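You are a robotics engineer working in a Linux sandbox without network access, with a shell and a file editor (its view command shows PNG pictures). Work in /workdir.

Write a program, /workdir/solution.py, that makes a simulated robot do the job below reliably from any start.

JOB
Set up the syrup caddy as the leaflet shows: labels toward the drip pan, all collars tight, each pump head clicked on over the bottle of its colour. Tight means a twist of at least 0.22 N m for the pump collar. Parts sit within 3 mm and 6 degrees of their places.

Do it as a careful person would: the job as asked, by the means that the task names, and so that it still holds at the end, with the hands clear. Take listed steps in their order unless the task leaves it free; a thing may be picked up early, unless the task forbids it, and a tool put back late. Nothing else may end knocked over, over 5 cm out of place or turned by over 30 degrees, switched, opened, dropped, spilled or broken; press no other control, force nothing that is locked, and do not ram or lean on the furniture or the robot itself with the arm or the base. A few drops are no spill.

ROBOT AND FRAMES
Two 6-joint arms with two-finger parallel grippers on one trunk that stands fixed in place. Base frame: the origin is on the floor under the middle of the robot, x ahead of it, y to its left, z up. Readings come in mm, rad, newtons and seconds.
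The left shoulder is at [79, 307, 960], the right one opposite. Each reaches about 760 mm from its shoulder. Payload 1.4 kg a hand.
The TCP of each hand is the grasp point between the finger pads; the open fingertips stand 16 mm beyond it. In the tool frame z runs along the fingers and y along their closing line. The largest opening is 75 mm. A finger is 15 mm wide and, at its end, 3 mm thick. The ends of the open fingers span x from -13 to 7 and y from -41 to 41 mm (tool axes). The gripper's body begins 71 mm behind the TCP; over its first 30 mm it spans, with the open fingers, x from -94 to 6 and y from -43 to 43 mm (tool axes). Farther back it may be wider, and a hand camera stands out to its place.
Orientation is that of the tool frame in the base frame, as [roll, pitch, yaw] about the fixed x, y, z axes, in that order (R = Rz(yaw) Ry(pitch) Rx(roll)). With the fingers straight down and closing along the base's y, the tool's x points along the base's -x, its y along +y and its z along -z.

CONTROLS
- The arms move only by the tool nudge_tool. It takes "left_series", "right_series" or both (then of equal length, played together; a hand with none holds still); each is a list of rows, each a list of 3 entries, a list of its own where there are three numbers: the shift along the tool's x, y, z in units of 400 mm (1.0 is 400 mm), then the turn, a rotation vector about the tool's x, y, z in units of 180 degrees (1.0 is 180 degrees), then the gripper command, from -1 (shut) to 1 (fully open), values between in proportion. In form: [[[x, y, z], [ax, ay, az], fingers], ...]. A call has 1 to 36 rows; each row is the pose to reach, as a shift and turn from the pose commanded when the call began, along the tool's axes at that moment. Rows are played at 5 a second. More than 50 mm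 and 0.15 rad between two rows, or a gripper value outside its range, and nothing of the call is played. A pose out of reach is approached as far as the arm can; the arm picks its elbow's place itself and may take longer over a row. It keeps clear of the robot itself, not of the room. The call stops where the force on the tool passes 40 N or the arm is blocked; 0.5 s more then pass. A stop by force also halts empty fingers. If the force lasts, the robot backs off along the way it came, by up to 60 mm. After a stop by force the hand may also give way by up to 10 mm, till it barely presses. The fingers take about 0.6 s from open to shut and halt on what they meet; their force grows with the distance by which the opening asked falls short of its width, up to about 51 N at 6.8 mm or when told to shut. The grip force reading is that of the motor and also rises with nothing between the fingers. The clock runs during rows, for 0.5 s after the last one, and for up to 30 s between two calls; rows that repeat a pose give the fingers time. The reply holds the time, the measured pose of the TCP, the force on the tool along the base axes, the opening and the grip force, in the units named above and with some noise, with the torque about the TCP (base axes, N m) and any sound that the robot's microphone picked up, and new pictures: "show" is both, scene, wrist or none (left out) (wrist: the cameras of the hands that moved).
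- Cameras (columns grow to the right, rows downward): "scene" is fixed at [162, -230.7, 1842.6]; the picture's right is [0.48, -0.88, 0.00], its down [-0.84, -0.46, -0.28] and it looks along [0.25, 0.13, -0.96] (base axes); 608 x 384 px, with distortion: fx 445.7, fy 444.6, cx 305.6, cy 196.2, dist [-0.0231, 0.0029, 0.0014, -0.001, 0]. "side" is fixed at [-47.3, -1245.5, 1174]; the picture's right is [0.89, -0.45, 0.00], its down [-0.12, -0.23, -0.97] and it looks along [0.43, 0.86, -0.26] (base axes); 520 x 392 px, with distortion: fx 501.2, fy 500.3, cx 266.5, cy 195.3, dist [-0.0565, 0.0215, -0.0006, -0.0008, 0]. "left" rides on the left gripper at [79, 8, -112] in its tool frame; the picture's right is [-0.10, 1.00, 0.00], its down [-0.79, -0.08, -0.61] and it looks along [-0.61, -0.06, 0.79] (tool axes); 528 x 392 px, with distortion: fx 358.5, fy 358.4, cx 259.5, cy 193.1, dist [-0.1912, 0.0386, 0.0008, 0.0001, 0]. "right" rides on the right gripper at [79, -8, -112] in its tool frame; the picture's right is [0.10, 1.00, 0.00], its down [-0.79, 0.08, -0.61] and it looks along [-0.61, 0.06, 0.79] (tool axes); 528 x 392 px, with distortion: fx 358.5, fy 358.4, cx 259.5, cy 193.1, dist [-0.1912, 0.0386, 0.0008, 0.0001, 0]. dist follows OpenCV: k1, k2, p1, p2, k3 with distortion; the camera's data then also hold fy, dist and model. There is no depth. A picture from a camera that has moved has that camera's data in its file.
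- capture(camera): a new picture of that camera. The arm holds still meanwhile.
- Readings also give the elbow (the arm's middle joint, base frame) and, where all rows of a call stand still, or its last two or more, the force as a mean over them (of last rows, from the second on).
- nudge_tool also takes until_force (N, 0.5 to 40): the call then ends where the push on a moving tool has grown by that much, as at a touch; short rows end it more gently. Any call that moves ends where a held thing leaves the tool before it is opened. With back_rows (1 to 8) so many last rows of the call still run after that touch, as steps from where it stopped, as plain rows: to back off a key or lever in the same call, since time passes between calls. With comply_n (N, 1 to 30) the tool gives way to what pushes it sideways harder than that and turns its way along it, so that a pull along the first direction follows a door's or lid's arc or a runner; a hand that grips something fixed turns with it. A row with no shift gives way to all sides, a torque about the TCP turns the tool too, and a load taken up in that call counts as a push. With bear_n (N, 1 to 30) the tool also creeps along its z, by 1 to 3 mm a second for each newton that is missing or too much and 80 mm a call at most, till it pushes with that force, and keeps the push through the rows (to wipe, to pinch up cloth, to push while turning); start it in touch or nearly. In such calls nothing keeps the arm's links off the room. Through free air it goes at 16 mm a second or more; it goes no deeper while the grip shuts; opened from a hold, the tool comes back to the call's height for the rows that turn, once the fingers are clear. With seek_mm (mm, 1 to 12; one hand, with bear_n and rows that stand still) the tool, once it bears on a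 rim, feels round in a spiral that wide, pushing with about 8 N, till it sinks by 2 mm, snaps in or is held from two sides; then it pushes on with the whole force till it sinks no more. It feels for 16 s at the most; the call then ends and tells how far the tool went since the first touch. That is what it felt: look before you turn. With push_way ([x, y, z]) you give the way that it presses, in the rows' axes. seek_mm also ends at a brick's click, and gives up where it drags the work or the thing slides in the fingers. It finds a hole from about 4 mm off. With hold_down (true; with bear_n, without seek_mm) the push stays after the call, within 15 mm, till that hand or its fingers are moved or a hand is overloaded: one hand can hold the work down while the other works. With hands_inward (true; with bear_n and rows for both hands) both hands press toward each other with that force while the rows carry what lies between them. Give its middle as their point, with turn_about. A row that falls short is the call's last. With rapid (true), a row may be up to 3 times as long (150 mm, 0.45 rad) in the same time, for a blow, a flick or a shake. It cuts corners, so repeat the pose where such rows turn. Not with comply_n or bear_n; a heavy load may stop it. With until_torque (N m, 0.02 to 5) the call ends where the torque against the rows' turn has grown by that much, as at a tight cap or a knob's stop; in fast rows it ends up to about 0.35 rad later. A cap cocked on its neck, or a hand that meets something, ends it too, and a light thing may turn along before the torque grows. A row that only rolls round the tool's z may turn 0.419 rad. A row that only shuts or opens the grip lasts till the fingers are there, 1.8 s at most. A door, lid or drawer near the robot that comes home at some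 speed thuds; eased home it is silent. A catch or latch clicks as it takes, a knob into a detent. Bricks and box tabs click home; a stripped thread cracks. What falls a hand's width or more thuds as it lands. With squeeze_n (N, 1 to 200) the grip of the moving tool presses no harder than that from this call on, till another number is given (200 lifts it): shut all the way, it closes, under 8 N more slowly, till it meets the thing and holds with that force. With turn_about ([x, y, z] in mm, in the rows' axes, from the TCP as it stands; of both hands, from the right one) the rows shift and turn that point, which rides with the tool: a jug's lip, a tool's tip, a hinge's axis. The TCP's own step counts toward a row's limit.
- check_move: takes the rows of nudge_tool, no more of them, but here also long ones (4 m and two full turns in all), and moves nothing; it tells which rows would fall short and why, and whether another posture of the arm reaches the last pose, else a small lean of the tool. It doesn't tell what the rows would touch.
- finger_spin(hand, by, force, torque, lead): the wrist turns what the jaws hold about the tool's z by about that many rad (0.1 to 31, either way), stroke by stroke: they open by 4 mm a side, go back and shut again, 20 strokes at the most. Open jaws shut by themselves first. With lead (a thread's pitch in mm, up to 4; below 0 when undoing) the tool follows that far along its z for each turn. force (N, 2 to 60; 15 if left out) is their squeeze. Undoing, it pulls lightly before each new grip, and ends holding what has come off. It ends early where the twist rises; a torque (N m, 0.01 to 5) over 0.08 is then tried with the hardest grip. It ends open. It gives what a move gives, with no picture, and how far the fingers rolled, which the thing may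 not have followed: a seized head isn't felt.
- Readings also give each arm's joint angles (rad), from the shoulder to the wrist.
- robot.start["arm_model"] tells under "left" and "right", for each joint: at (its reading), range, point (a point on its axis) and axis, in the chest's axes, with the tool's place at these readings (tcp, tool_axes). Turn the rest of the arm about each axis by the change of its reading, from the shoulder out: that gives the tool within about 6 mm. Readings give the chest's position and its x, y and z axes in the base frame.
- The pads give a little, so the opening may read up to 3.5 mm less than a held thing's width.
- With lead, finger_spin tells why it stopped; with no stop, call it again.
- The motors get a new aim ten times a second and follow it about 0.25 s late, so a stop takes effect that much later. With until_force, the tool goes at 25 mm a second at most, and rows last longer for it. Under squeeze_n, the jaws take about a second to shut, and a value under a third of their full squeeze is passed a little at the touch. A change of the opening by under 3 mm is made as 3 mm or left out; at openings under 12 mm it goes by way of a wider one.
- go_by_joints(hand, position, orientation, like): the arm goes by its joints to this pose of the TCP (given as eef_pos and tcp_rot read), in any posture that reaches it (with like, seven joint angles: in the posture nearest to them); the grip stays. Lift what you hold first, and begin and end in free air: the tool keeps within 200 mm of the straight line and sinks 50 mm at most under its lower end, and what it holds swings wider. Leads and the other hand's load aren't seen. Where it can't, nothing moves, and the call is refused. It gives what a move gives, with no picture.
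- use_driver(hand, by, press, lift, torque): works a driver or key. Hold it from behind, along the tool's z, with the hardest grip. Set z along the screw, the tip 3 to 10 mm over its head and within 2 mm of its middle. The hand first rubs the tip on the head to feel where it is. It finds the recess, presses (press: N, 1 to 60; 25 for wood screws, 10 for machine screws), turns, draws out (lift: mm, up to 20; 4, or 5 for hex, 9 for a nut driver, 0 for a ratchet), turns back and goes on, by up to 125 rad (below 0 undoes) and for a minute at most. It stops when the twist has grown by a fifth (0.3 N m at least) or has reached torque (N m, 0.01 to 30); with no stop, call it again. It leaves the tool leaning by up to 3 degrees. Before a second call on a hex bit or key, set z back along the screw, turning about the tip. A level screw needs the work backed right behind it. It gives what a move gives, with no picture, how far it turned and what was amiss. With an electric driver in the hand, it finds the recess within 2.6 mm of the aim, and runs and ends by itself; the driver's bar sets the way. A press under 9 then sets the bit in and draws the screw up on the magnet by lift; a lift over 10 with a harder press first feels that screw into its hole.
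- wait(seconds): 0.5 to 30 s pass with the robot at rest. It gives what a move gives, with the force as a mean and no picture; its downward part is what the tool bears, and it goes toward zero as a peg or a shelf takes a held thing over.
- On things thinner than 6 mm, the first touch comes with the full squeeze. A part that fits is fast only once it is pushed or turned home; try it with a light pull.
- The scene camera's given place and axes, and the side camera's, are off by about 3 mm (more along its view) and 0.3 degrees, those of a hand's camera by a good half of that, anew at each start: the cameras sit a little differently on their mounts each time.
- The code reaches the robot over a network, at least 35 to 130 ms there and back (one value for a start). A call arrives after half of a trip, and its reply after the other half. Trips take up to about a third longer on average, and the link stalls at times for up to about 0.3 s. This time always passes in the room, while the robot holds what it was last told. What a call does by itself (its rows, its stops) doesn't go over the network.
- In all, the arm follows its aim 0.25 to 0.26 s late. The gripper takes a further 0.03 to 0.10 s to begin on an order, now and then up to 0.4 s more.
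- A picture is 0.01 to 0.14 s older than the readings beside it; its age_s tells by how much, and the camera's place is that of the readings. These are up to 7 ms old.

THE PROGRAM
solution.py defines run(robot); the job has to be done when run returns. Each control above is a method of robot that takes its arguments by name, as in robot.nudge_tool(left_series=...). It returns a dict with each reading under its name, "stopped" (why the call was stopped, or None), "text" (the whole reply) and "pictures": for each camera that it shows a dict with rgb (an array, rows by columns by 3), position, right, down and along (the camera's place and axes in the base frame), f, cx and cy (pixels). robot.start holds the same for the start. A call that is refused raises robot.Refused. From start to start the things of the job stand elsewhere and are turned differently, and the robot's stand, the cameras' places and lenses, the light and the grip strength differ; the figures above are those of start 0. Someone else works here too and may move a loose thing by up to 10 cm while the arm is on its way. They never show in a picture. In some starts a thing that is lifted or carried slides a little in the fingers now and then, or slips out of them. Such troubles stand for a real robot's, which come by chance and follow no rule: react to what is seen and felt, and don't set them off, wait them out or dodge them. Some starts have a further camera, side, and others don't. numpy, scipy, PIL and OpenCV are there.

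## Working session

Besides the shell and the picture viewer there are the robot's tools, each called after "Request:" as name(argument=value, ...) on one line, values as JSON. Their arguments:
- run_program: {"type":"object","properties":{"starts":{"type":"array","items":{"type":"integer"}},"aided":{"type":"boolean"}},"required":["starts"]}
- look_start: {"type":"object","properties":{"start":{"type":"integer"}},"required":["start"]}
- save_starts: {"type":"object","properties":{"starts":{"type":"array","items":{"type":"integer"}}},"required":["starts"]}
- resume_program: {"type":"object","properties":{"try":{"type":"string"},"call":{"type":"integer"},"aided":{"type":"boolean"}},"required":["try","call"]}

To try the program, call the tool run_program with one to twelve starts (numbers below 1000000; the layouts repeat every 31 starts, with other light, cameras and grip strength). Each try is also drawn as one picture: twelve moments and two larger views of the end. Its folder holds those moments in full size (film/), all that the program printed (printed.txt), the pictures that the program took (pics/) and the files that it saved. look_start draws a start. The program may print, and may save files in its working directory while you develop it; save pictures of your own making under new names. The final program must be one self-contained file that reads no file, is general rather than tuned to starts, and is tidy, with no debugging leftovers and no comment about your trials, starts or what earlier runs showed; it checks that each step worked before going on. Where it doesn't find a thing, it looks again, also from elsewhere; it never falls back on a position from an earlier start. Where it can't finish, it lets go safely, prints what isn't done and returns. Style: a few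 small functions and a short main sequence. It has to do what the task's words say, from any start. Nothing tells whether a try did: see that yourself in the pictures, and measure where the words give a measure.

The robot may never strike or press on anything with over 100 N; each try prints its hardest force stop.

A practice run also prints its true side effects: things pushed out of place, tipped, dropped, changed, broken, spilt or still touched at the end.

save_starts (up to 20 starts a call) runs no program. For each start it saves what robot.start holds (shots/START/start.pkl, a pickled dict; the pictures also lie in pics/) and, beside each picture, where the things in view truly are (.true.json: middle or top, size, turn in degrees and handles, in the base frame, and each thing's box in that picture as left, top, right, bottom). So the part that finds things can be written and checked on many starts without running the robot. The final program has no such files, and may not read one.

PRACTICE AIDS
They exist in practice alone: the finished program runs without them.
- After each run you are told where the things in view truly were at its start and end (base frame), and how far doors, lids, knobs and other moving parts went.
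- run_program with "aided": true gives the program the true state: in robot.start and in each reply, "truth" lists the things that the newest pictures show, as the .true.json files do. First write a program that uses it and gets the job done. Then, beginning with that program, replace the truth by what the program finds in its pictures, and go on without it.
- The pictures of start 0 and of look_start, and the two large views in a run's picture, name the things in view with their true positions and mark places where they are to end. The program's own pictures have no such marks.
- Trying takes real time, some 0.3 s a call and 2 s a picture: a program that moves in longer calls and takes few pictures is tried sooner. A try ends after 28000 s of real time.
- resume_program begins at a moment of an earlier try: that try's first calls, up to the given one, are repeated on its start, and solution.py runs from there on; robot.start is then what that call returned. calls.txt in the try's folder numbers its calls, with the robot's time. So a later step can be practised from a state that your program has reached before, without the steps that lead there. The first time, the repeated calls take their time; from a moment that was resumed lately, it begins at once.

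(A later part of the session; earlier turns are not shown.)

```bash
cd /workdir && cat src/80_steps.py
```

```text
# ---------------------------------------------------------------- picking up and setting down

SQUEEZE = {"pan": 30, "bottle": 40, "pump": 30, "collar": 30, "head": 200}


def confirm(cell, thing, expected):
    """Makes sure that the last picture showed a thing about where it was expected."""
    if thing.agreement is None or thing.missing:
        if thing.parent:
            cell.belief.loosen(thing.slot, spread(3, 3, 0.02, 0.05))
            look_at(cell, carry(thing.pose(), thing.shape.middle), 300)
        if thing.missing or not thing.parent:
            (thing.base if thing.base.missing else thing).lose()
        raise Failed(f"the {thing.name} does not show where it was")
    off = untwist(inv(expected) @ thing.pose())
    if norm(off[:3]) > 12 or abs(off[5]) > 0.3:
        raise Failed(f"the {thing.name} has moved")


def reach_for(cell, arm, thing, target, opening):
    """Brings the open hand to the pose that target() gives, looking twice at the thing on the way."""
    expected = thing.pose()
    cell.travel(arm, backed_off(target(), 55), opening)
    cell.look(arm)
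    confirm(cell, thing, expected)
    arm.glide([backed_off(target(), 24)], 14)
    cell.look(arm)
    confirm(cell, thing, expected)
    arm.settle(backed_off(target(), 24), within=3)
    arm.glide([target()], 9)
    arm.settle(target(), within=1.5, tries=2)


def gripped(arm, thing):
    return -7.5 < arm.opening - GRIP_WIDTH[thing.kind] < 3


def take_hold(arm, thing, turn):
    """Lets a gripped part ride on the hand: the pads have centred it and set it upright between them."""
    T = inv(arm.pose()) @ thing.pose() @ turn
    axis = unit(T[:3, 2] * [1, 0, 1])
    T[:3, :3] = rot(np.cross(T[:3, 2], axis)) @ T[:3, :3]
    if thing.kind in ("pan", "bottle"):
        T = T @ flat(yaw=np.pi / 4 - (np.arctan2(T[1, 0], T[1, 1]) + np.pi / 4) % (np.pi / 2))
    T[1, 3] = 0
    thing.note_seat()
    thing.put(T, spread(1.2, 1.2, 0.015, 0.03), arm)
    arm.held, thing.form = thing, thing.kind


def grip(cell, thing, arm, grasp, start):
    """Grips a part; start is that one of its like-looking poses to which the grasp belongs."""
    turn = inv(thing.pose()) @ start
    reach_for(cell, arm, thing, lambda: thing.pose() @ turn @ grasp, GRIP_WIDTH[thing.kind] + GRIP_ROOM[thing.kind])
    arm.fingers(0, squeeze_n=SQUEEZE[thing.kind])
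    if not gripped(arm, thing):
        raise Failed(f"the fingers missed the {thing.name}")
    take_hold(arm, thing, turn)


def pick(cell, thing, move):
    rise = lift_of(thing)
    grip(cell, thing, move.arm, GRASPS[thing.form][move.grip], move.start)
    move.arm.glide([shifted(move.arm.pose(), UP * rise)], 12)


def look_holding(cell, arm):
    if not gripped(arm, arm.held):
        raise Failed(f"the {arm.held.name} has left the fingers")
    cell.look(arm)


def check_caddy(cell):
    """Makes sure that the last picture showed the caddy, or something on it, where it was."""
    measured = [t for t in cell.things if t.base is cell.caddy and t.agreement is not None]
    if measured and all(t.missing for t in measured):
        cell.caddy.lose()
        raise Failed("the caddy has moved")


def open_and_withdraw(arm, opening):
    arm.relax()
    arm.held = None
    arm.fingers(opening)
    arm.glide([backed_off(arm.pose(), 55)], 14)


def let_go(cell, arm, parent, T, doubt, room):
    """Opens the fingers by room, draws back and checks that the part is at the pose T on its parent."""
    thing = arm.held
    thing.put(T, doubt, parent)
    open_and_withdraw(arm, arm.opening + room)
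    expected = thing.pose()
    cell.look(arm)
    confirm(cell, thing, expected)


def set_down(cell, arm, spot):
    thing = arm.held
    cell.travel(arm, shifted(spot @ inv(thing.local()), UP * 20))
    look_holding(cell, arm)
    T = spot @ inv(thing.local())
    arm.glide([shifted(T, UP * 6)], 8)
    arm.follow(arm.line([shifted(T, UP * -2)], 3), -1.5 * UP)
    thing.form = max(FORMS[thing.kind], key=lambda form: SHAPES[form].rest[2, :3] @ spot[2, :3])
    P = thing.pose() @ inv(SHAPES[thing.form].rest)
    let_go(cell, arm, None, flat(*P[:2, 3], TABLE, yaw_of(P)), spread(2 + 2 * thing.toppled, 0.3, 0.002, 0.04), 16)


def put_down(cell, arm, place):
    """Leaves the held part at a place on the table, or a pump in the rack."""
    if arm.held.kind == "pump" and place[2, 2] > 0.9:
        T = inv(cell.rack.pose()) @ place
        arm.held.seats.append((cell.rack, T))
        Fitting(cell, arm, lambda: cell.rack.pose() @ T).carry_out()
        let_go(cell, arm, cell.rack, T, spread(1.5, 1, 0.02, 0), 12)
    else:
        set_down(cell, arm, place)


def move_aside(cell, thing, move):
    """Carries out a move to a resting place; tells whether there was one."""
    if move:
        pick(cell, thing, move)
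        put_down(cell, move.arm, move.end)
    return bool(move)


def with_room(cell, thing, plan, kept=()):
    """The move that plan() gives. If it gives none, the small parts that hinder one are first moved aside."""
    move = plan()
    if move:
        return move
    loose = [t for t in cell.things if t.parent is None and t not in (thing, cell.caddy, cell.rack, cell.pan)]
    with supposing(dict.fromkeys(loose)):
        move = plan()
    for other in loose:
        if move and hinders(other, thing, move):
            move_aside(cell, other, stopover(cell, other, kept=[*kept, (SHAPES[thing.kind], move.end)]))
    return plan()


def stand_up(cell, thing):
    """Turns a part that has toppled, move by move, till it is upright."""
    for _ in range(5):
        if not thing.toppled or not move_aside(cell, thing, with_room(cell, thing, lambda: righting_move(cell, thing))):
            break
    if thing.toppled:
        raise Failed(f"there is no way to stand the {thing.name} up")


def fetch(cell, thing, goal):
    """Gets a part into a grip in which it can be put at goal(); gives the arm and the turn it will have there."""
    stand_up(cell, thing)
    for _ in range(4):
        move = with_room(cell, thing, lambda: next_move(cell, thing, goal()))
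        if move and move.final:
            turn = inv(goal()) @ move.end
            pick(cell, thing, move)
            return move.arm, turn
        if not move_aside(cell, thing, move):
            break
    raise Failed(f"there is no way to reach the {thing.name} or its place")


# ---------------------------------------------------------------- fitting parts together

RIMS = {"pan": [(7, 0)], "bottle": [(30, 0)], "pump": [(100, 0), (28, 72)], "collar": [(38, 0), (11, 15)],
        "head": [(12, 0)]}
PECKS = [(0, 0), (0, 0), (1.5, 0), (-1.5, 0), (0, 1.5), (0, -1.5)]
SEATED = {"pan": spread(0.7, 1, 0.005, 0.004), "bottle": spread(0.8, 0.7, 0.004, 0.03),
          "pump": spread(0.7, 1, 0.01, 0), "collar": spread(0.7, 1.5, 0.01, 0), "head": spread(0.5, 1, 0.01, 0.07)}


class Fitting:
    """A held part on its way into the seat whose pose seat() gives."""

    def __init__(self, cell, arm, seat):
        self.cell, self.arm, self.thing, self.seat = cell, arm, arm.held, seat

    def at(self, height, x=0.0, y=0.0):
        return self.seat() @ flat(x, y, height) @ inv(self.thing.local())

    def offset(self, lead=0):
        """Where the part's axis, at the height lead, is from the seat."""
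        return carry(inv(self.seat()) @ self.thing.pose(), UP * lead)

    def height(self):
        return self.offset()[2]

    def line_up(self, target, lead=0):
        """Brings the part just over a rim, to target(gap), minding its axis at the height lead."""
        self.arm.glide([target(9)], 8)
        look_holding(self.cell, self.arm)
        check_caddy(self.cell)
        point = carry(self.thing.local(), UP * lead)
        self.arm.settle(target(9), point, 1, 2)
        self.arm.glide([target(4)], 2.5)
        self.arm.settle(target(4), point, 0.7, 2)

    def passes(self, rim, T):
        """Whether the part sinks past a rim under a light push; a head then has to stand a firm one."""
        head = self.thing.kind == "head"
        for force in (5, 9) if head else (4,):
            if self.height() > rim - 4:
                self.arm.press(T, -force * UP)
        return self.height() < rim - 4 and (not head or self.push())

    def enter(self, rim, lead):
        """Gets the part past a rim that it meets at that height, trying round about if it lands on it."""
        drift = np.zeros(2)
        for peck in PECKS:
            x, y = peck - drift
            self.line_up(lambda gap: self.at(rim + gap, x, y), lead)
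            self.arm.follow(self.arm.line([self.at(rim - 6, x, y)], 1.5))
            drift += (self.offset(lead)[:2] - peck) / 2
            if self.passes(rim, self.at(rim - 6, x, y)):
                return
            self.arm.relax()
        raise Failed(f"the {self.thing.name} does not go in")

    def sink(self):
        for rim, lead in RIMS[self.thing.kind]:
            self.enter(rim, lead)
        self.arm.follow(self.arm.line([self.at(-2)], 3))
        for force in (2, 5, 5):
            self.arm.press(self.at(-2), -force * UP)
            if self.height() < 2.5:
                return
        raise Failed(f"the {self.thing.name} does not go all the way down")

    def dip(self):
        """Dips the pan's front edge into the recess, slides it to the wall and lays the pan flat."""
        turn = flat(yaw=np.pi * (self.seat()[:3, 1] @ self.cell.caddy.pose()[:3, 1] < 0))

        def edge_at(x, y, z, roll=DIP):
            dipped = pose(rot([roll, 0, 0]), (x, y - 20, z)) @ flat(0, 20)
            return self.seat() @ turn @ dipped @ turn @ inv(self.thing.local())

        for y in (3, 4.5, 2):
            self.line_up(lambda gap: edge_at(0, y, 7 + gap))
            axes = (self.seat() @ turn)[:3, :3]
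            for place, force in (((0, y, 1), (0, 0, -2)), ((3, y, 1), (2, 0, -2)), ((-3, y, 1), (-2, 0, -2)),
                                 ((0, -1.5, 1), (0, -2.5, -2)), ((0, -1, -1, 0), (0, -1.5, -3))):
                self.arm.follow(self.arm.line([edge_at(*place)], 2), axes @ force)
            for sideways in ((0, 0), (2, 1), (-2, -1), (2, -1), (-2, 1)):
                self.arm.press(self.at(-1.5), axes @ (*sideways, -3))
                if self.height() < 1.5:
                    return
            self.arm.relax()
        raise Failed("the pan does not go into its recess")

    def push(self):
        """Pushes a head till it snaps on, as long as it is on its stem; tells whether it is."""
        self.arm.heard, on_stem = "", True
        with suppress(Stopped):
            for force in (14, 22, 30, 30):
                if on_stem and "snap" not in self.arm.heard:
                    self.arm.bear(self.at(0), force)
                    on_stem = -12 < self.height() < 5.5
            self.arm.resume()
        self.thing.clicked = "snap" in self.arm.heard
        if self.height() < -12:
            raise Failed(f"the {self.thing.name} has slid off its stem")
        return on_stem or self.thing.clicked

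    def carry_out(self):
        """Takes the part to its seat and fits it; draws it out again if it does not go in."""
        kind, seat = self.thing.kind, self.seat()
        self.cell.travel(self.arm, self.at(WAY_IN[kind] + 4))
        try:
            if kind == "head":
                self.enter(*RIMS[kind][0])
            elif kind == "pan":
                self.dip()
            else:
                self.sink()
        except Failed:
            self.arm.relax()
            self.arm.glide([shifted(self.arm.pose(), UP * (seat[2, 3] + WAY_IN[kind] - self.thing.pose()[2, 3]))], 8)
            raise


def sits(thing, parent, T):
    """Whether a part is at the pose T on its parent, or at one that looks the same."""
    if thing.parent is not parent:
        return False
    off, turns = inv(T) @ thing.local(), TURNS[thing.kind]
    return norm(off[:3, 3]) < 3 and abs(wrap(yaw_of(off) * turns)) / turns < 5 * DEG


def install(cell, thing, parent, T):
    """Puts a part into its seat, which has the pose T on the parent."""
    if sits(thing, parent, T):
        return
    arm, turn = fetch(cell, thing, lambda: parent.pose() @ T)
    thing.seats.append((parent, T @ turn))
    Fitting(cell, arm, lambda: parent.pose() @ T @ turn).carry_out()
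    let_go(cell, arm, parent, T @ turn, SEATED[thing.kind], 5 if thing is cell.pan else 12)
    if thing is cell.pan:
        thing.put(T @ turn, spread(4, 2, 0.02, 0.02), parent)
        look_at(cell, thing.pose()[:3, 3], 300)
    if thing.missing or not sits(thing, parent, T):
        raise Failed(f"the {thing.name} does not sit right")


def refit(cell, head, T):
    """Takes a new grip on a head that sits on its stem, turns it to the pose T and pushes it home."""
    pump, hold = head.parent, cheapest(puts_of(cell, head, head.pose()))
    if not hold:
        raise Failed(f"there is no way to reach the {head.name}")
    grip(cell, head, hold.arm, GRASPS["head"][hold.grip], hold.pose)
    fitting = Fitting(cell, hold.arm, lambda: pump.pose() @ T)
    hold.arm.follow(hold.arm.line([fitting.at(fitting.height())], 4))
    if not head.clicked:
        fitting.push()
    let_go(cell, hold.arm, pump, T, SEATED["head"], 12)


def front_face(cell, bottle):
    """The face that bears a bottle's label; the hands look round the bottle till that is clear."""
    stand_up(cell, bottle)
    for attempt in range(6):
        faces, T = label_candidates(bottle), bottle.pose()
        if len(faces) == 1:
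            return faces[0]
        views = []
        for cost, arm, view in viewpoints(cell, carry(T, UP * 65), 260, cell.arms):
            back = inv(view @ arm.camera.guess)
            for k in faces:
                hidden = any(shape.hides(carry(inv(P) @ T @ quarter(k), LABEL), inv(back @ P)[:3, 3]).mean() > 0.3
                             for shape, P in cell.obstacles(bottle))
                if facing(back @ T @ quarter(k)) > 0.35 and not hidden:
                    views.append((cost - 4 * facing(back @ T @ quarter(k)), arm, view))
        if views and attempt != 3:
            cell.travel(*cheapest(views)[1:], 75)
            cell.look(cell.active)
        else:
            move_aside(cell, bottle, stopover(cell, bottle))
    raise Failed(f"the label of the {bottle.name} is not to be seen")


# ---------------------------------------------------------------- screwing a collar on

PITCH, MOST_TURN = 2.0, 26
TIGHT = 0.45  # N m as read: the 0.22 that is asked for, and room for the joints' friction


def strokes(cell, collar):
    """The arm, its lean and the longest run of headings (falling) through which it can turn a collar."""
    place, obstacles, runs = collar.pose()[:3, 3] + UP * TIP_HEIGHT["collar"], cell.obstacles(collar), []
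    yaws = np.arange(180, -181, -10) * DEG
    for arm in cell.arms:
        for tilt in (15, 10, 20, 25, 30, 35, 40):
            poses = [by_tip(place, yaw, tilt * DEG) for yaw in yaws]
            good = np.array([arm.slack(T) > 0.2 and arm.slack(backed_off(T, 55)) > 0.03 for T in poses])
            good &= clearance(obstacles, poses, hand_balls(48)) > 2
            for span in np.split(np.arange(len(yaws)), np.flatnonzero(np.diff(good)) + 1):
                if good[span[0]] and len(span) > 3:
                    runs.append((abs(tilt - 15) / 4 - len(span) - (arm is cell.active), arm, tilt * DEG, yaws[span]))
    if not runs:
        raise Failed("there is no room to turn the collar")
    return cheapest(runs)[1:]


class Screwing:
    """A hand that turns a collar, stroke by stroke."""

    def __init__(self, cell, collar):
        self.collar = collar
        self.arm, self.tilt, yaws = strokes(cell, collar)
        self.first, self.middle, self.last = yaws[0], yaws[len(yaws) // 2], yaws[-1]

    def at(self, yaw):
        return by_tip(self.collar.pose()[:3, 3] + UP * TIP_HEIGHT["collar"], yaw, self.tilt)

    def arc(self, a, b):
        return [self.at(yaw) for yaw in np.linspace(a, b, int(abs(a - b) / 0.125) + 2)[1:]]

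    def swing_back(self, yaw):
        self.arm.fingers(48)
        self.arm.follow(self.arc(yaw, self.first))
        self.arm.settle(self.at(self.first), within=2, tries=1)

    def end_stroke(self):
        """Notes how far the collar has gone down its thread, and swings back for the next stroke."""
        turned = (self.first - yaw_of(self.arm.pose()) + 0.3) % (2 * np.pi) - 0.3
        self.collar.guess = shifted(self.collar.guess, -UP * turned * PITCH / (2 * np.pi))
        self.swing_back(self.first - turned)

    def run_down(self):
        """A stroke with a light grip; tells whether the collar has met its seat."""
        self.arm.fingers(0, squeeze_n=14)
        if not gripped(self.arm, self.collar):
            raise Failed("the fingers missed the collar")
        try:
            self.arm.follow(self.arc(self.first, self.last), until_torque=0.15)
        except Stopped:
            return True
        return False

    def wrench(self):
        """A short stroke with the hardest grip; tells whether it has reached the full twist."""
        self.arm.fingers(0, squeeze_n=200)
        for yaw in np.arange(self.first, max(self.last, self.first - 60 * DEG), -6 * DEG)[1:]:
            self.arm.follow([self.at(yaw)])
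            if self.arm.moment[2] > TIGHT:
                return True
        return False


def tighten(cell, collar):
    """Runs a collar down its thread, then twists it tight."""
    hand = Screwing(cell, collar)
    reach_for(cell, hand.arm, collar, lambda: hand.at(hand.middle), 50)
    hand.swing_back(hand.middle)
    for _ in range(int(MOST_TURN / (hand.first - hand.last)) + 4):
        if hand.run_down():
            hand.end_stroke()
            if hand.wrench():
                break
        hand.end_stroke()
    else:
        raise Failed("the collar does not get tight")
    open_and_withdraw(hand.arm, 48)
    cell.belief.loosen(collar.slot, spread(0.5, 1.5, 0.01, 0))
    cell.belief.loosen(collar.parent.slot, spread(0.6, 0, 0.003, 0.04))
    cell.look(hand.arm)


# ---------------------------------------------------------------- bringing the caddy within reach

CADDY_GRASPS = [by_tip((x, 28, 28), yaw * DEG, tilt * DEG) for x in (-39, 39) for yaw in (90, 270)
                for tilt in (25, 35, 45)]


def distance_out(place, arms):
    return min(np.hypot(place[0] - 60, place[1] - 300 * arm.s) for arm in arms)


def pan_puts(cell, T):
    """The ways to put the pan in if the caddy stood at the pose T."""
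    with supposing({cell.caddy: T}):
        return puts_of(cell, cell.pan, T @ flat(*RECESS))


def overreach(cell, T):
    """By about how much the caddy at the pose T stands too far off for the hands to fit the next parts."""
    if cell.pan.parent is not cell.caddy:
        return 30 * max(min([hold.cost for hold in pan_puts(cell, T)] + [10]) - 2.5, 0)
    pockets = carry(T, np.array(list(POCKETS.values()), float))
    by_rack = [min(cell.arms, key=lambda arm: distance_out(cell.rack.pose()[:2, 3], [arm]))]
    return max(0, *(max(distance_out(p, cell.arms) - 465, distance_out(p, by_rack) - 560) for p in pockets))


def sweep(cell, goal):
    return [cell.caddy.pose()] + between(cell.caddy.pose(), goal, 20, 1)


def in_the_way(cell, goal):
    """The loose things that the caddy would come near on its way to the goal."""
    backs, found = [inv(T) for T in sweep(cell, goal)], []
    for thing in cell.things:
        if thing.parent is None and thing is not cell.caddy:
            rim = carry(thing.pose(), thing.shape.footprint)
            gaps = cell.caddy.shape.distance(np.stack([carry(back, rim) for back in backs])).min(1)
            if gaps.min() < min(20, gaps[0] - 3):
                found.append(thing)
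    return found


def near_place(cell, fixed):
    """The best place for the caddy: within easy reach, well on the table, and with little in the way."""
    T = cell.caddy.pose()
    best = 3 * overreach(cell, T), T
    for x, y in sorted(((x, y) for x in range(0, -261, -15) for y in range(-200, 201, 20)), key=norm):
        goal, cost = shifted(T, (x, y, 0)), 20 + 0.15 * np.hypot(x, y)
        corner = carry(goal, cell.caddy.shape.footprint).min(0)
        if cost < best[0] and goal[0, 3] > 330 and corner[0] > cell.low[0] + 20 and corner[1] > cell.sides[0] - 30:
            cost += sum(np.inf if t in fixed else 100 if t is cell.pan else 45 for t in in_the_way(cell, goal))
            if cost < best[0]:
                best = cheapest([best, (cost + 3 * overreach(cell, shifted(goal, (8, 0, 0))), goal)])
    return best[1]


def caddy_hold(cell, goal):
    """The arm and the grasp with which the caddy can be taken all the way to the goal."""
    obstacles, options = cell.obstacles(*[t for t in cell.things if t.rests_on(cell.caddy)]), []
    for arm in cell.arms:
        for grasp in CADDY_GRASPS:
            path = [T @ grasp for T in sweep(cell, goal)]
            path += [backed_off(path[0], 55), backed_off(path[-1], 55)]
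            gap = clearance(obstacles, path, hand_balls(46)).min()
            options.append((strain(arm, path) + 20 / max(gap, 1e-3) + abs(tilt_of(grasp) - 0.7), arm, grasp))
    cost, arm, grasp = cheapest(options)
    if cost > 20:
        raise Failed("no hand can get at the caddy")
    return arm, grasp


def haul(arm, caddy, shift):
    """Eases the gripped caddy's weight and pulls it along, the harder the more it trails."""
    end, way, pull = shifted(arm.pose(), shift), unit(shift), 5.0
    for _ in range(int(norm(shift) / 30) + 6):
        left = arm.miss(end) @ way
        if left < 8 or not gripped(arm, caddy):
            break
        aim = shifted(end, -way * max(left - 30, 0))
        arm.follow(arm.line([aim], 6), 5 * UP + pull * way)
        pull = np.clip(pull + 0.1 * arm.miss(aim) @ way, 0, 14)


def drag(cell, goal):
    """Takes the caddy by a wall between two pockets and slides it to the goal."""
    caddy, (arm, grasp) = cell.caddy, caddy_hold(cell, goal)
    reach_for(cell, arm, caddy, lambda: caddy.pose() @ grasp, 46)
    arm.fingers(0, squeeze_n=200)
    if not gripped(arm, caddy):
        caddy.lose()
        raise Failed("the fingers missed the caddy")
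    try:
        haul(arm, caddy, (goal[:3, 3] - caddy.pose()[:3, 3]) * [1, 1, 0])
    finally:
        arm.relax()
        T = flat(yaw=yaw_of(arm.pose()) - yaw_of(grasp))
        place = carry(arm.pose(), TIP) - carry(T @ grasp, TIP)
        caddy.put(shifted(T, [*place[:2], TABLE]), spread(5, 0.3, 0.002, 0.04))
    open_and_withdraw(arm, 46)
    expected = caddy.pose()
    cell.look(arm)
    confirm(cell, caddy, expected)
    look_at(cell, caddy.pose()[:3, 3], 340, [arm])


def clear_away(cell, thing, goal):
    """Moves a part off the caddy's way to the goal; tells whether there was room for it."""
    kept = [(cell.caddy.shape, T) for T in sweep(cell, goal)]
    puts = pan_puts(cell, goal) if thing is cell.pan else ()
    return move_aside(cell, thing, with_room(cell, thing, lambda: stopover(cell, thing, puts, kept), kept))


def bring_near(cell):
    """Clears the way and slides the caddy to where the hands can work over it."""
    fixed = [cell.rack]
    for _ in range(10):
        goal = near_place(cell, fixed)
        if np.allclose(goal, cell.caddy.pose()):
            return
        blocking = in_the_way(cell, goal)
        if not blocking:
            drag(cell, goal)
        elif not clear_away(cell, blocking[0], goal):
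            fixed.append(blocking[0])
```

```bash
cd /workdir && cat src/85_recover.py src/90_main.py e_right.py dbg.py dbg_run.py
```

```text
# ---------------------------------------------------------------- after a mishap

def put_away(cell, arm):
    """Puts the held part down again, upright if its grip allows that."""
    thing, obstacles = arm.held, cell.obstacles(arm.held)
    for form in FORMS[thing.kind]:
        best = cheapest(stance(arm, thing, inv(thing.local()), place, height, obstacles, arm.opening + 14)
                        for place, height in resting_places(cell, thing, form))
        if best and best[1] is not None:
            return put_down(cell, arm, best[1])
    raise Failed(f"there is no place to put the {thing.name} back")


def rise(cell, arm):
    """Draws a hand that is down among the parts back and up, as far as that is free."""
    start, balls = arm.pose(), hand_balls(arm.opening)
    path = [backed_off(start, by) for by in range(15, 151, 15)]
    free = (clearance(cell.obstacles(arm.held), path, balls) > 3) & [arm.slack(T) > 0.06 for T in path]
    reach = np.argmin(np.r_[free, False])
    if reach and start[2, 3] < TABLE + 220:
        arm.glide([path[reach - 1]], 20)


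def free_hands(cell):
    """Gets the hands empty and clear of the parts after a step has failed."""
    for arm in cell.arms:
        if arm.held and not gripped(arm, arm.held):
            arm.held.lose()
            arm.held = None
        if arm.grip == -1 and not arm.held:
            open_and_withdraw(arm, arm.opening + 12)
    if cell.active and len(cell.things) < len(cell.parts):
        rise(cell, cell.active)
    for arm in cell.arms:
        if arm.held:
            locate(cell, cell.caddy)
            locate(cell, cell.rack)
            put_away(cell, arm)


def find_lost(cell):
    for thing in cell.parts:
        locate(cell, thing)


# ---------------------------------------------------------------- the job

def put_pan(cell):
    if cell.pan.parent is not cell.caddy:
        bring_near(cell)
    install(cell, cell.pan, cell.caddy, flat(*RECESS))


def put_bottle(cell, k):
    bottle = cell.bottles[k]
    front = front_face(cell, bottle)
    install(cell, bottle, cell.caddy, flat(*POCKETS[bottle.colour]) @ quarter(-front))
    if label_candidates(bottle) != [front]:
        raise Failed(f"the label of the {bottle.name} faces the wrong way")


def put_pump(cell, k):
    """The pumps are taken from the near end of the rack."""
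    free = [pump for pump in cell.pumps if pump.parent not in cell.bottles[:k]]
    pump = min(free, key=lambda t: t.pose()[0, 3] if t.parent is cell.rack else -1)
    install(cell, pump, cell.bottles[k], flat(z=26))


def put_collar(cell, k):
    install(cell, cell.collars[k], cell.bottles[k], flat(z=122))


def tighten_collar(cell, k):
    if cell.collars[k].parent is not cell.bottles[k]:
        put_collar(cell, k)
    tighten(cell, cell.collars[k])


def put_head(cell, k):
    head, pump = cell.heads[k], next(pump for pump in cell.pumps if pump.parent is cell.bottles[k])
    T = flat(z=122, yaw=yaw_of(cell.caddy.pose()) - yaw_of(pump.pose()))
    if head.parent is not pump:
        install(cell, head, pump, T)
    if not (head.clicked and sits(head, pump, T)):
        refit(cell, head, T)
    if not (head.clicked and sits(head, pump, T)):
        raise Failed(f"the {head.name} does not click on straight")


def for_each_colour(name, step):
    return [(name.format(colour), partial(step, k=k)) for k, colour in enumerate(POCKETS)]


STEPS = [("lay the drip pan in", put_pan),
         ("slide the caddy within reach", bring_near),
         *for_each_colour("stand the {} bottle in", put_bottle),
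         *for_each_colour("put a pump into the {} bottle", put_pump),
         *for_each_colour("put a collar on the {} bottle", put_collar),
         *for_each_colour("tighten the {} bottle's collar", tighten_collar),
         *for_each_colour("click the {} head on", put_head)]


def attempt(cell, name, *actions):
    """Carries out a step, starting it afresh a few times if need be; tells whether it worked."""
    for _ in range(5):
        try:
            for action in actions:
                action(cell)
            return True
        except (Failed, cell.robot.Refused) as trouble:
            print(f"Trouble in the step '{name}': {trouble}")
    return False


def run(robot):
    cell = Cell(robot)
    going = attempt(cell, "find the parts", survey)
    for name, step in STEPS:
        going = going and attempt(cell, name, free_hands, find_lost, step)
        if not going:
            print("Not done:", name)
    if not attempt(cell, "draw the hands clear", free_hands, Cell.retire):
        print("Not done: draw the hands clear")

def topple(cell,thing,form,rng):
    keep=GRASPS[thing.kind];GRASPS[thing.kind]=TURNING[thing.kind]
    try:
        for _ in range(2):
            puts=[h._replace(cost=h.cost+rng.uniform(0,2)) for place,rise_ in resting_places(cell,thing,form) for h in holds(cell,thing,place,rise_,14)]
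            puts.sort(key=lambda h:h.cost)
            move=cheapest(pairs(picks_of(cell,thing),puts)) or stopover(cell,thing,puts)
            if not move_aside(cell,thing,move): raise Failed('cannot topple')
            if thing.form==form: return
    finally: GRASPS[thing.kind]=keep
def drop(cell,thing,h,rng):
    hold=cheapest(picks_of(cell,thing));arm=hold.arm;best=None
    for spots in free_spots(cell,thing,thing.shape):
        for spot in spots[:12]:
            c,P=stance(arm,thing,GRASPS[thing.kind][hold.grip],shifted(spot,UP*h),20,cell.obstacles(thing),60)
            room=cell.room(spot[None,:3,3]+UP*7,[(t.shape,t.pose()) for t in cell.things if t is not thing])
            if P is not None and (best is None or c-room/5<best[0]): best=c-room/5,P
    pick(cell,thing,Move(0,arm,hold.grip,hold.pose,best[1],False))
    cell.travel(arm,best[1]@inv(thing.local()));arm.fingers(arm.opening+10);arm.glide([shifted(arm.pose(),UP*60)],12);arm.fingers(0)
def real_run(robot):
    cell=Cell(robot);n=int(os.getcwd().split('start')[-1]);rng=np.random.default_rng(n);survey(cell)
    near=lambda ts:sorted(ts,key=lambda t:t.pose()[0,3]);H,C,B=near(cell.heads),near(cell.collars),near(cell.bottles)
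    side=['head on its left','head on its right']
    for thing,forms in [(cell.pumps[0],None),(B[0],None),(cell.pumps[1],None),(B[1],None)]:
        try:
            say('#### prepare',thing.name,forms)
            if forms:
                for form in forms: topple(cell,thing,form,rng)
                thing.lose()
            else: drop(cell,thing,15 if thing.kind=='pump' else 40,rng)
        except (Failed,robot.Refused) as e: say('#### prepare failed',e)
        ok=attempt(cell,'right '+thing.name,free_hands,find_lost,lambda c:(say('#### found',brief(thing)),stand_up(c,thing)))
        cell.overview();say('#### result',ok,brief(thing))
        if not ok and thing.lost: cell.parts.remove(thing)
import pickle,os,time,traceback
def tpose(t):
    T=flat(*t['centre'][:2],t['foot_top_z'][0],np.radians(t['yaw']))
    return T@flat(0,14.5,0) if 'head' in t['name'] else T
KINDS={'syrup caddy':'caddy','steel drip pan':'pan','syrup bottle':'bottle','syrup pump':'pump','pump collar':'collar','pump head':'head','rack':'rack'}
def kind_of(t):
    for k,v in KINDS.items():
        if t['name'].endswith(k): return v,(t['name'].split()[0] if v in('bottle','head') else None)
    return None,None
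def overlay(pic,things,k=1):
    im=cv2.resize(np.ascontiguousarray(pic.data['rgb'][...,::-1]),None,fx=k,fy=k,interpolation=cv2.INTER_CUBIC)
    im[cv2.resize(pic.clear,None,fx=k,fy=k,interpolation=cv2.INTER_NEAREST)==0]//=2
    back=inv(pic.camera.pose())
    for t in things:
        uv=pic.trace(t.shape,back@t.pose(),around(pic,t,things),3)[0]
        for u,v in uv: cv2.circle(im,(int((u+.5)*k),int((v+.5)*k)),0,(0,255,0),-1)
        if len(uv) and t.agreement is not None: cv2.putText(im,'%.2f'%t.agreement,tuple(int(a) for a in uv.mean(0)*k),0,.4,(0,255,255),1)
    return im
class Spy:
    """wraps the robot: logs every call"""
    def __init__(s,robot):
        s.r=robot;s.start=robot.start;s.Refused=robot.Refused;s.n=0;s.truth=robot.start.get('truth',[]);s.clock=0
    def __getattr__(s,name):
        def call(**kw):
            r=getattr(s.r,name)(**kw);s.n+=1
            if r.get('truth'): s.truth=r['truth']
            s.clock=r.get('clock',s.clock)
            extra=[l for l in r.get('text','').split('\n') if l and name!='check_move' and not l.startswith(('clock','left_','right_','chest','left joints','right joints','taken','stopped','stops so far'))][:3]
            if r.get('stopped') or extra: say('!!',name,'torque' if 'torque grew' in str(r.get('stopped')) else (r.get('stopped'),extra))
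            if 'left_eef_pos' in r: s.reply=r
            s.text=r.get('text');return r
        return call
SPY=[None];T0=time.time()
def say(*a):
    with np.printoptions(precision=1,suppress=True,linewidth=200):
        line=' '.join('%.2f'%v if isinstance(v,(float,np.floating)) else str(v) for v in a)
    with open('say.txt','a') as f: f.write('[%d %.0fs] '%(SPY[0].n,SPY[0].clock)+line+'\n' if SPY[0] else line+'\n')
def true_of(t):
    c=[x for x in SPY[0].truth if kind_of(x)==(t.kind,t.colour) and 'size' in x]
    if not c or t.lost: return None
    m=carry(t.pose()@t.shape.rest,np.array([0,-14.5*(t.kind=='head'),{'pump':67}.get(t.kind,SHAPES[t.kind].middle[2])]));x=min(c,key=lambda x:norm(x['centre']-m))
    return x,m
def brief(t):
    if t.lost: return t.name+' LOST'
    r=true_of(t);q='%s q=%s'%(t.name+('<%s>'%t.form if t.toppled else ''),'-' if t.agreement is None else '%.2f'%t.agreement)
    if r is None: return q
    x,m=r;T=t.pose();dy='' if t.kind in('pump','collar') else ' dyaw %.1f'%((np.degrees(yaw_of(T))-x['yaw']+45)%90-45 if t.kind!='head' else np.degrees(wrap(yaw_of(T)-np.radians(x['yaw']))))
    return q+' true%s z%d yaw%d tilt%s e-t%s%s'%(np.array(x['centre'],int),x['foot_top_z'][0],x['yaw'],x['tilt'],(m-x['centre']).round(1),dy)
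def snapshot(c,camera,arm=None):
    return dict(side=arm and arm.side,opening=arm and arm.opening,tool=arm and arm.pose(),cam=camera.pose(),mount=camera.local(),table=camera.table,low=c.low.copy(),high=c.high.copy(),
      things=[(t.form,t.colour,t.pose(),bool(arm) and t is arm.held,t.agreement,(lambda G:G@c.belief.P@G.T)(t.relative(camera)[1])) for t in c.things])
def state(arm):
    r=SPY[0].reply;s=arm.side
    with np.printoptions(precision=1,suppress=True): return 'tip%s lag%s F%s M%s w%.1f'%(carry(arm.pose(),TIP),carry(arm.command,TIP)-carry(arm.reading,TIP),r[s+'_ft_force'],r[s+'_moment'],arm.opening)

CELL=[None];AIM=[None];FIT=[None];LAST=[None]
def hook(name,before=None,after=None,owner=None):
    f=getattr(owner,name) if owner else globals()[name]
    def g(*a,**k):
        if before: before(*a,**k)
        r=f(*a,**k)
        if after: after(r,*a,**k)
        return r
    g.__name__=name
    if owner: setattr(owner,name,g)
    else: globals()[name]=g
def rel():
    f=FIT[0];return (untwist(inv(f.seat())@f.thing.pose())*[1,1,1,57.3,57.3,57.3]).round(1)
def flush():
    if LAST[0]:
        n,pic,arm,pre=LAST[0];LAST[0]=None;c=CELL[0]
        pickle.dump(dict(pre=pre,post=snapshot(c,pic.camera,arm),data=pic.data,truth=SPY[0].truth),open('o/%04d.pkl'%n,'wb'))
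        cv2.imwrite('o/%04d.jpg'%n,overlay(pic,c.things,2),[1,85])
def took(pic,arm):
    c=CELL[0];LAST[0]=SPY[0].n,pic,arm,snapshot(c,pic.camera,arm)
def looked(r,c,arm):
    flush();t=arm.held or AIM[0]
    if t: say('  look',brief(t),'| caddy',c.caddy.agreement,*(['rel',rel()] if FIT[0] and arm.held else []),*([t.faces] if t.kind=='bottle' else []))
def listing(*a):
    flush()
    for t in CELL[0].parts: say('    ',brief(t),*([t.faces] if t.kind=='bottle' else []))
class Pk(pickle.Pickler):
    def persistent_id(s,o): return 'spy' if isinstance(o,Spy) else o.__name__ if isinstance(o,type) and globals().get(o.__name__) is o else None
class Unpk(pickle.Unpickler):
    def persistent_load(s,k): return SPY[0] if k=='spy' else globals()[k]
def dump(c):
    with open('o/%04d.cell'%SPY[0].n,'wb') as f: Pk(f).dump(c)
def install_hooks():
    hook('__init__',None,lambda r,c,robot:CELL.__setitem__(0,c),Cell)
    hook('picture',None,took,Arm);hook('overview',None,lambda pic,c:took(pic,None),Cell);hook('look',None,looked,Cell)
    hook('send',lambda *a,**k:flush(),None,Arm)
    hook('find',None,lambda r,pic,form,g,*a:say('  find',form,g[0].colour,[(round(float(s),2),*T[:2,3].astype(int).tolist()) for s,_,T in sorted(r,key=lambda v:-v[0])[:2]],'was',None if g[0].lost else g[0].pose()[:2,3],g[0].agreement) if SPY[0].clock>15 or form!='lying bottle' and max([v[0] for v in r]+[0])<1.1 else 0)
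    hook('calibrate',lambda c,a:listing() if a.s>0 else 0,lambda r,c,a:say('cal',a.side,c.belief.x[a.zero]*1000,[round(float(t.agreement),2) for t in c.things if t.agreement is not None]))
    hook('survey',None,lambda r,c:(listing(),say('bounds',c.low,c.high,c.sides)))
    hook('attempt',lambda c,name,*a:(say('==',name,'real %d cpu %d'%(time.time()-T0,time.process_time())),dump(c)))
    hook('reach_for',lambda c,arm,t,*a:(AIM.__setitem__(0,t),FIT.__setitem__(0,None)),lambda r,c,arm,t,target,o:say('  reached miss',arm.miss(target())))
    hook('pick',lambda c,t,m:say('pick',t.name,m.arm.side,'tilt',round(np.degrees(tilt_of(m.start@GRASPS[t.form][m.grip]))),'cost',m.cost,'to',m.end[:3,3].round()),lambda r,c,t,m:say('  picked w',m.arm.opening))
    hook('set_down',lambda *a:FIT.__setitem__(0,None))
    hook('__init__',lambda f,*a:FIT.__setitem__(0,f),None,Fitting);hook('stand_up',lambda c,b:b.toppled and say('stand up',b.name,b.form));hook('refit',lambda c,h,T:say('refit',brief(h)))
    hook('carry_out',None,lambda r,f:say('  fitted',rel(),state(f.arm)),Fitting)
    hook('line_up',None,lambda r,f,*a:say('  lined',rel()),Fitting)
    hook('height',None,lambda r,f:say('   h',rel()),Fitting)
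    hook('bear',None,lambda r,a,T,f:say('  bear',f,rel(),state(a)),Arm)
    hook('follow',None,lambda r,a,path,forces=0,**k:say('   f',np.array(forces) if np.ndim(forces)==1 else '',rel() if FIT[0] and a.held else '',state(a)) if np.ndim(forces)==1 else say('   tw',state(a)) if len(path)==1 and a.grip==-1 and not a.held else 0,Arm)
    hook('drag',lambda c,g:say('drag',(g-c.caddy.pose())[:2,3]),lambda r,c,g:say('  dragged, off',(g-c.caddy.pose())[:2,3],'over',float(overreach(c,c.caddy.pose()))))
    hook('strokes',None,lambda r,*a:say('strokes',r[0].side,np.degrees([r[1],r[2][0],r[2][-1]])))
    hook('front_face',None,lambda r,c,b:say('front',r,b.faces,'label yaw',np.degrees(yaw_of(b.pose()@quarter(r))),brief(b)))
    hook('__init__',lambda e,*a:'torque grew' in str(a) or say('XX',*a),None,Failed)
real_run=run
def run(robot):
    os.makedirs('o',exist_ok=True);SPY[0]=Spy(robot);install_hooks()
    try:
        if 'RESUME' in globals():
            c=CELL[0]=Unpk(open(RESUME[0],'rb')).load();SPY[0].reply=robot.start
            for name,st in STEPS[RESUME[1]]:
                if not attempt(c,name,free_hands,find_lost,st): break
            attempt(c,'retire',free_hands,Cell.retire)
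        else: real_run(SPY[0])
        SPY[0].capture(camera='scene');listing()
    except Exception: say(traceback.format_exc());raise
```

```bash
cd /workdir && for s in 314 315 316 317; do echo == $s; grep -n "####" runs/029_start$s/say.txt; done
```

```text
== 314
34:[12 29s] #### prepare pump None
45:[32 68s] #### found pump<lying pump> q=0.44 true[349  61 749] z729 yaw-21 tilt84 e-t[2.9 1.3 0.5]
68:[75 145s] #### found pump q=0.62 true[ 363 -378  819] z752 yaw-103 tilt0 e-t[4.4 2.  0.6]
69:[77 148s] #### result True pump q=0.62 true[ 363 -378  819] z752 yaw-103 tilt0 e-t[4.4 2.  0.6]
70:[77 148s] #### prepare yellow bottle None
80:[94 177s] #### found yellow bottle q=0.68 true[399 179 803] z740 yaw150 tilt0 e-t[0.8 2.5 0.6] dyaw 2.0
81:[95 177s] #### result True yellow bottle q=0.68 true[399 179 803] z740 yaw150 tilt0 e-t[0.8 2.5 0.6] dyaw 2.0
82:[95 177s] #### prepare pump None
93:[115 218s] #### found pump<lying pump> q=0.43 true[325 -21 749] z728 yaw-21 tilt84 e-t[2.4 1.  0.5]
119:[163 296s] #### result True pump q=0.64 true[ 424 -371  819] z752 yaw27 tilt0 e-t[3.5 3.3 0.3]
120:[163 296s] #### prepare red bottle None
130:[181 326s] #### found red bottle q=0.82 true[517 183 803] z740 yaw-2 tilt0 e-t[2.2 2.8 0.7] dyaw 1.7
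131:[182 326s] #### result True red bottle q=0.82 true[517 183 803] z740 yaw-2 tilt0 e-t[2.2 2.8 0.7] dyaw 1.7
== 315
35:[12 29s] #### prepare pump None
45:[30 63s] #### found pump<lying pump> q=0.29 true[461 -21 749] z726 yaw-40 tilt84 e-t[ 3.1 -2.1  0.5]
71:[75 138s] #### result True pump q=0.54 true[ 507 -312  819] z752 yaw-73 tilt0 e-t[ 1.2 -1.7  0.2]
72:[75 138s] #### prepare blue bottle None
82:[93 169s] #### found blue bottle q=0.73 true[452 213 803] z740 yaw-48 tilt0 e-t[ 3.4 -2.2  0.7] dyaw 0.9
83:[94 169s] #### result True blue bottle q=0.73 true[452 213 803] z740 yaw-48 tilt0 e-t[ 3.4 -2.2  0.7] dyaw 0.9
84:[94 169s] #### prepare pump None
232:[262 527s] #### result False pump LOST
233:[262 527s] #### prepare red bottle None
243:[281 560s] #### found red bottle q=0.73 true[528 249 803] z740 yaw82 tilt0 e-t[ 4.  -1.3  0.7] dyaw -4.5
244:[282 560s] #### result True red bottle q=0.73 true[528 249 803] z740 yaw82 tilt0 e-t[ 4.  -1.3  0.7] dyaw -4.5
== 316
34:[12 28s] #### prepare pump None
46:[32 67s] #### found pump<lying pump> q=0.52 true[322   4 749] z727 yaw-27 tilt84 e-t[-4.3  0.2  0.5]
74:[81 148s] #### result True pump q=0.47 true[ 378 -339  819] z752 yaw-58 tilt0 e-t[-5.1 -1.7  0.3]
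75:[81 148s] #### prepare blue bottle None
86:[99 180s] #### found blue bottle<lying bottle> q=0.51 true[393 116 763] z740 yaw91 tilt90 e-t[ 0.2 -0.8 -0.4] dyaw 0.2
93:[102 193s] #### found blue bottle<lying bottle> q=0.80 true[393 116 763] z740 yaw91 tilt90 e-t[-0.6 -1.1 -0.4] dyaw -0.0
107:[123 238s] #### found blue bottle<lying bottle> q=0.81 true[393 116 763] z740 yaw91 tilt90 e-t[ 0.  -1.3 -0.3] dyaw -0.0
125:[160 315s] #### result True blue bottle q=0.78 true[ 384 -253  803] z740 yaw31 tilt0 e-t[-4.1  0.3  0.7] dyaw -0.4
126:[160 315s] #### prepare pump None
275:[328 681s] #### result False pump LOST
276:[328 681s] #### prepare red bottle None
286:[348 715s] #### found red bottle q=0.76 true[327 137 803] z740 yaw73 tilt0 e-t[0.7 0.2 0.6] dyaw -1.8
287:[349 715s] #### result True red bottle q=0.76 true[327 137 803] z740 yaw73 tilt0 e-t[0.7 0.2 0.6] dyaw -1.8
== 317
34:[12 29s] #### prepare pump None
43:[29 59s] #### found pump<lying pump> q=0.40 true[ 341 -199  749] z728 yaw-50 tilt84 e-t[6.2 2.  0.5]
52:[42 81s] #### found pump<lying pump> q=0.61 true[ 342 -200  749] z728 yaw-50 tilt85 e-t[3.9 2.1 0.5]
78:[89 161s] #### result True pump q=0.54 true[ 422 -278  819] z752 yaw126 tilt0 e-t[3.2 0.3 0.3]
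79:[89 161s] #### prepare blue bottle None
90:[106 195s] #### found blue bottle q=0.78 true[385 120 803] z740 yaw150 tilt0 e-t[5.2 1.1 0.6] dyaw -1.3
91:[107 195s] #### result True blue bottle q=0.78 true[385 120 803] z740 yaw150 tilt0 e-t[5.2 1.1 0.6] dyaw -1.3
92:[107 195s] #### prepare pump None
241:[275 552s] #### result False pump LOST
242:[275 552s] #### prepare yellow bottle None
252:[296 588s] #### found yellow bottle q=0.62 true[497 317 803] z740 yaw-83 tilt0 e-t[ 5.3 -0.1  0.6] dyaw -5.6
253:[297 588s] #### result True yellow bottle q=0.62 true[497 317 803] z740 yaw-83 tilt0 e-t[ 5.3 -0.1  0.6] dyaw -5.6
```

```bash
cd /workdir && sed -n 126,160p runs/029_start316/say.txt | cut -c1-220; echo; sed -n 92,125p runs/029_start317/say.txt | cut -c1-220; echo; sed -n 84,110p runs/029_start315/say.txt | cut -c1-220
```

```text
[160 315s] #### prepare pump None
[160 315s] pick pump right tilt 20 cost 0 to [320. 168. 755.]
[163 320s]   look pump q=0.61 true[ 437 -342  819] z752 yaw-92 tilt0 e-t[-4.3 -1.8  0.1] | caddy 0.66
[165 322s]   look pump q=0.55 true[ 437 -342  819] z752 yaw-92 tilt0 e-t[-4.4 -1.8  0.2] | caddy 0.66
[166 324s]   reached miss [-1.3 -0.3 -0.3]
[168 329s]   picked w 13.00
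[171 338s] !! nudge_tool (None, ['heard: thud'])
[172 340s] == right pump real 323 cpu 54
[173 341s]    tw tip[319.7 164.2 910.8] lag[2.4 0.4 5.5] F[2.7, 3.5, 0.0] M[-0.05, 0.0, -0.01] w0.0
[177 349s]   find lying pump None [(0.9, 280, 151), (0.82, 561, 453)] was None None
[180 357s]   look pump LOST | caddy None
[180 357s]   find lying pump None [(0.79, 333, 441), (0.78, 370, 369)] was None None
[182 362s]   look pump LOST | caddy 0.62
[182 362s]   find lying pump None [(0.71, 610, -342), (0.58, 609, -1)] was None None
[184 365s]   look pump LOST | caddy 0.62
[184 365s]   find lying pump None [(0.46, 604, -379), (0.45, 603, 87)] was None None
[186 370s]   look pump LOST | caddy 0.61
[186 370s]   find lying pump None [(0.86, 277, 151), (0.73, 610, -343)] was None None
[188 373s]   look pump LOST | caddy 0.66
[188 373s]   find lying pump None [(0.61, 609, -351), (0.5, 608, -28)] was None None
[190 377s]   look pump LOST | caddy 0.62
[190 377s]   find lying pump None [(0.69, 475, 372), (0.61, 420, 333)] was None None
[192 381s]   look pump LOST | caddy 0.75
[192 381s]   find lying pump None [(0.6, 441, 378), (0.5, 559, 542)] was None None
[194 385s]   look pump LOST | caddy None
[194 385s]   find lying pump None [(0.82, 371, 369), (0.76, 332, 441)] was None None
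[196 388s]   look pump LOST | caddy None
[196 388s]   find lying pump None [(0.84, 373, 366), (0.76, 334, 439)] was None None
[198 392s]   look pump LOST | caddy None
[198 392s]   find lying pump None [(0.8, 331, 440), (0.78, 369, 368)] was None None
[202 403s]   look pump LOST | caddy None
[202 403s]   find lying pump None [(0.61, 484, 341), (0.6, 556, 447)] was None None
[204 407s]   look pump LOST | caddy None
[204 407s]   find lying pump None [(0.78, 430, 340), (0.74, 328, 456)] was None None
[206 410s]   look pump LOST | caddy None

[107 195s] #### prepare pump None
[107 195s] pick pump right tilt 25 cost 0 to [ 380. -169.  755.]
[110 201s]   look pump q=0.65 true[ 478 -260  819] z752 yaw-73 tilt0 e-t[ 3.8 -0.3  0.3] | caddy 0.72
[112 203s]   look pump q=0.64 true[ 478 -260  819] z752 yaw-73 tilt0 e-t[ 3.8 -0.2  0.3] | caddy 0.72
[113 206s]   reached miss [-0.7  0.6 -1.5]
[115 211s]   picked w 13.00
[119 219s] == right pump real 201 cpu 25
[120 220s]    tw tip[ 378.6 -170.   919.6] lag[1.  0.5 0.8] F[0.0, -0.4, -0.5] M[0.01, -0.01, 0.04] w0.0
[124 227s]   find lying pump None [(0.77, 275, -180), (0.75, 496, 394)] was None None
[127 233s]   look pump LOST | caddy 0.70
[127 233s]   find lying pump None [(0.47, 455, 441), (0.4, 500, 403)] was None None
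[129 237s]   look pump LOST | caddy 0.69
[129 237s]   find lying pump None [(0.73, 412, 432), (0.72, 381, 474)] was None None
[131 241s]   look pump LOST | caddy 0.71
[131 241s]   find lying pump None [(0.55, 657, -179)] was None None
[133 245s]   look pump LOST | caddy 0.70
[133 245s]   find lying pump None [(0.76, 411, 437), (0.71, 381, 481)] was None None
[135 249s]   look pump LOST | caddy 0.71
[135 249s]   find lying pump None [(0.41, 656, -185), (0.4, 608, 472)] was None None
[137 253s]   find head blue [] was [444.  246.4] 0.42
[137 253s]   look pump LOST | caddy 0.67
[137 253s]   find lying pump None [(0.82, 571, 418), (0.81, 568, 418)] was None None
[139 257s]   look pump LOST | caddy 0.75
[139 257s]   find lying pump None [(0.77, 568, 418), (0.75, 569, 418)] was None None
[141 261s]   look pump LOST | caddy 0.78
[141 261s]   find lying pump None [(0.88, 486, 392), (0.81, 570, 419)] was None None
[143 265s]   look pump LOST | caddy 0.84
[143 265s]   find lying pump None [(0.85, 423, 417), (0.77, 385, 491)] was None None
[145 269s]   look pump LOST | caddy None
[145 269s]   find lying pump None [(0.76, 597, 511), (0.76, 379, 485)] was None None
[149 280s]   look pump LOST | caddy 0.75
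[149 280s]   find lying pump None [(0.7, 605, 502), (0.56, 549, 394)] was None None
[151 284s]   look pump LOST | caddy None
[151 284s]   find lying pump None [(0.81, 598, 502), (0.77, 378, 511)] was None None

[94 169s] #### prepare pump None
[94 169s] pick pump right tilt 20 cost 0 to [440. -53. 755.]
[97 175s]   look pump q=0.65 true[ 447 -301  819] z752 yaw-100 tilt0 e-t[ 1.  -2.3  0.5] | caddy 0.72
[99 177s]   look pump q=0.63 true[ 447 -301  819] z752 yaw-100 tilt0 e-t[ 1.  -2.3  0.5] | caddy 0.69
[100 180s]   reached miss [ 0.6  0.7 -0.3]
[102 185s]   picked w 13.00
[106 194s] == right pump real 183 cpu 21
[107 195s]    tw tip[439.3 -51.9 921.8] lag[ 0.6 -0.8  2.8] F[0.7, 1.2, 0.9] M[-0.02, -0.02, -0.03] w0.0
[111 202s]   find lying pump None [(0.75, 496, 391), (0.71, 613, 504)] was None None
[114 209s]   look pump LOST | caddy 0.66
[114 209s]   find lying pump None [(0.84, 423, 418), (0.83, 424, 418)] was None None
[116 213s]   look pump LOST | caddy 0.71
[116 213s]   find lying pump None [(0.52, 650, -278)] was None None
[118 217s]   look pump LOST | caddy 0.66
[118 217s]   find lying pump None [(0.7, 667, -243), (0.54, 642, 81)] was None None
[120 220s]   look pump LOST | caddy 0.62
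[120 220s]   find lying pump None [(0.82, 417, 412), (0.79, 418, 413)] was None None
[122 224s]   look pump LOST | caddy 0.68
[122 224s]   find lying pump None [(0.7, 660, -283), (0.46, 668, 25)] was None None
[124 228s]   look pump LOST | caddy 0.62
[124 228s]   find lying pump None [(0.74, 601, 513), (0.35, 667, 400)] was None None
[126 232s]   look pump LOST | caddy 0.71
[126 232s]   find lying pump None [(0.62, 477, 423), (0.58, 456, 409)] was None None
[128 236s]   look pump LOST | caddy 0.75
[128 236s]   find lying pump None [(0.81, 484, 388), (0.78, 476, 389)] was None None
[130 240s]   look pump LOST | caddy 0.82
[130 240s]   find lying pump None [(0.82, 419, 414), (0.8, 421, 414)] was None None
```

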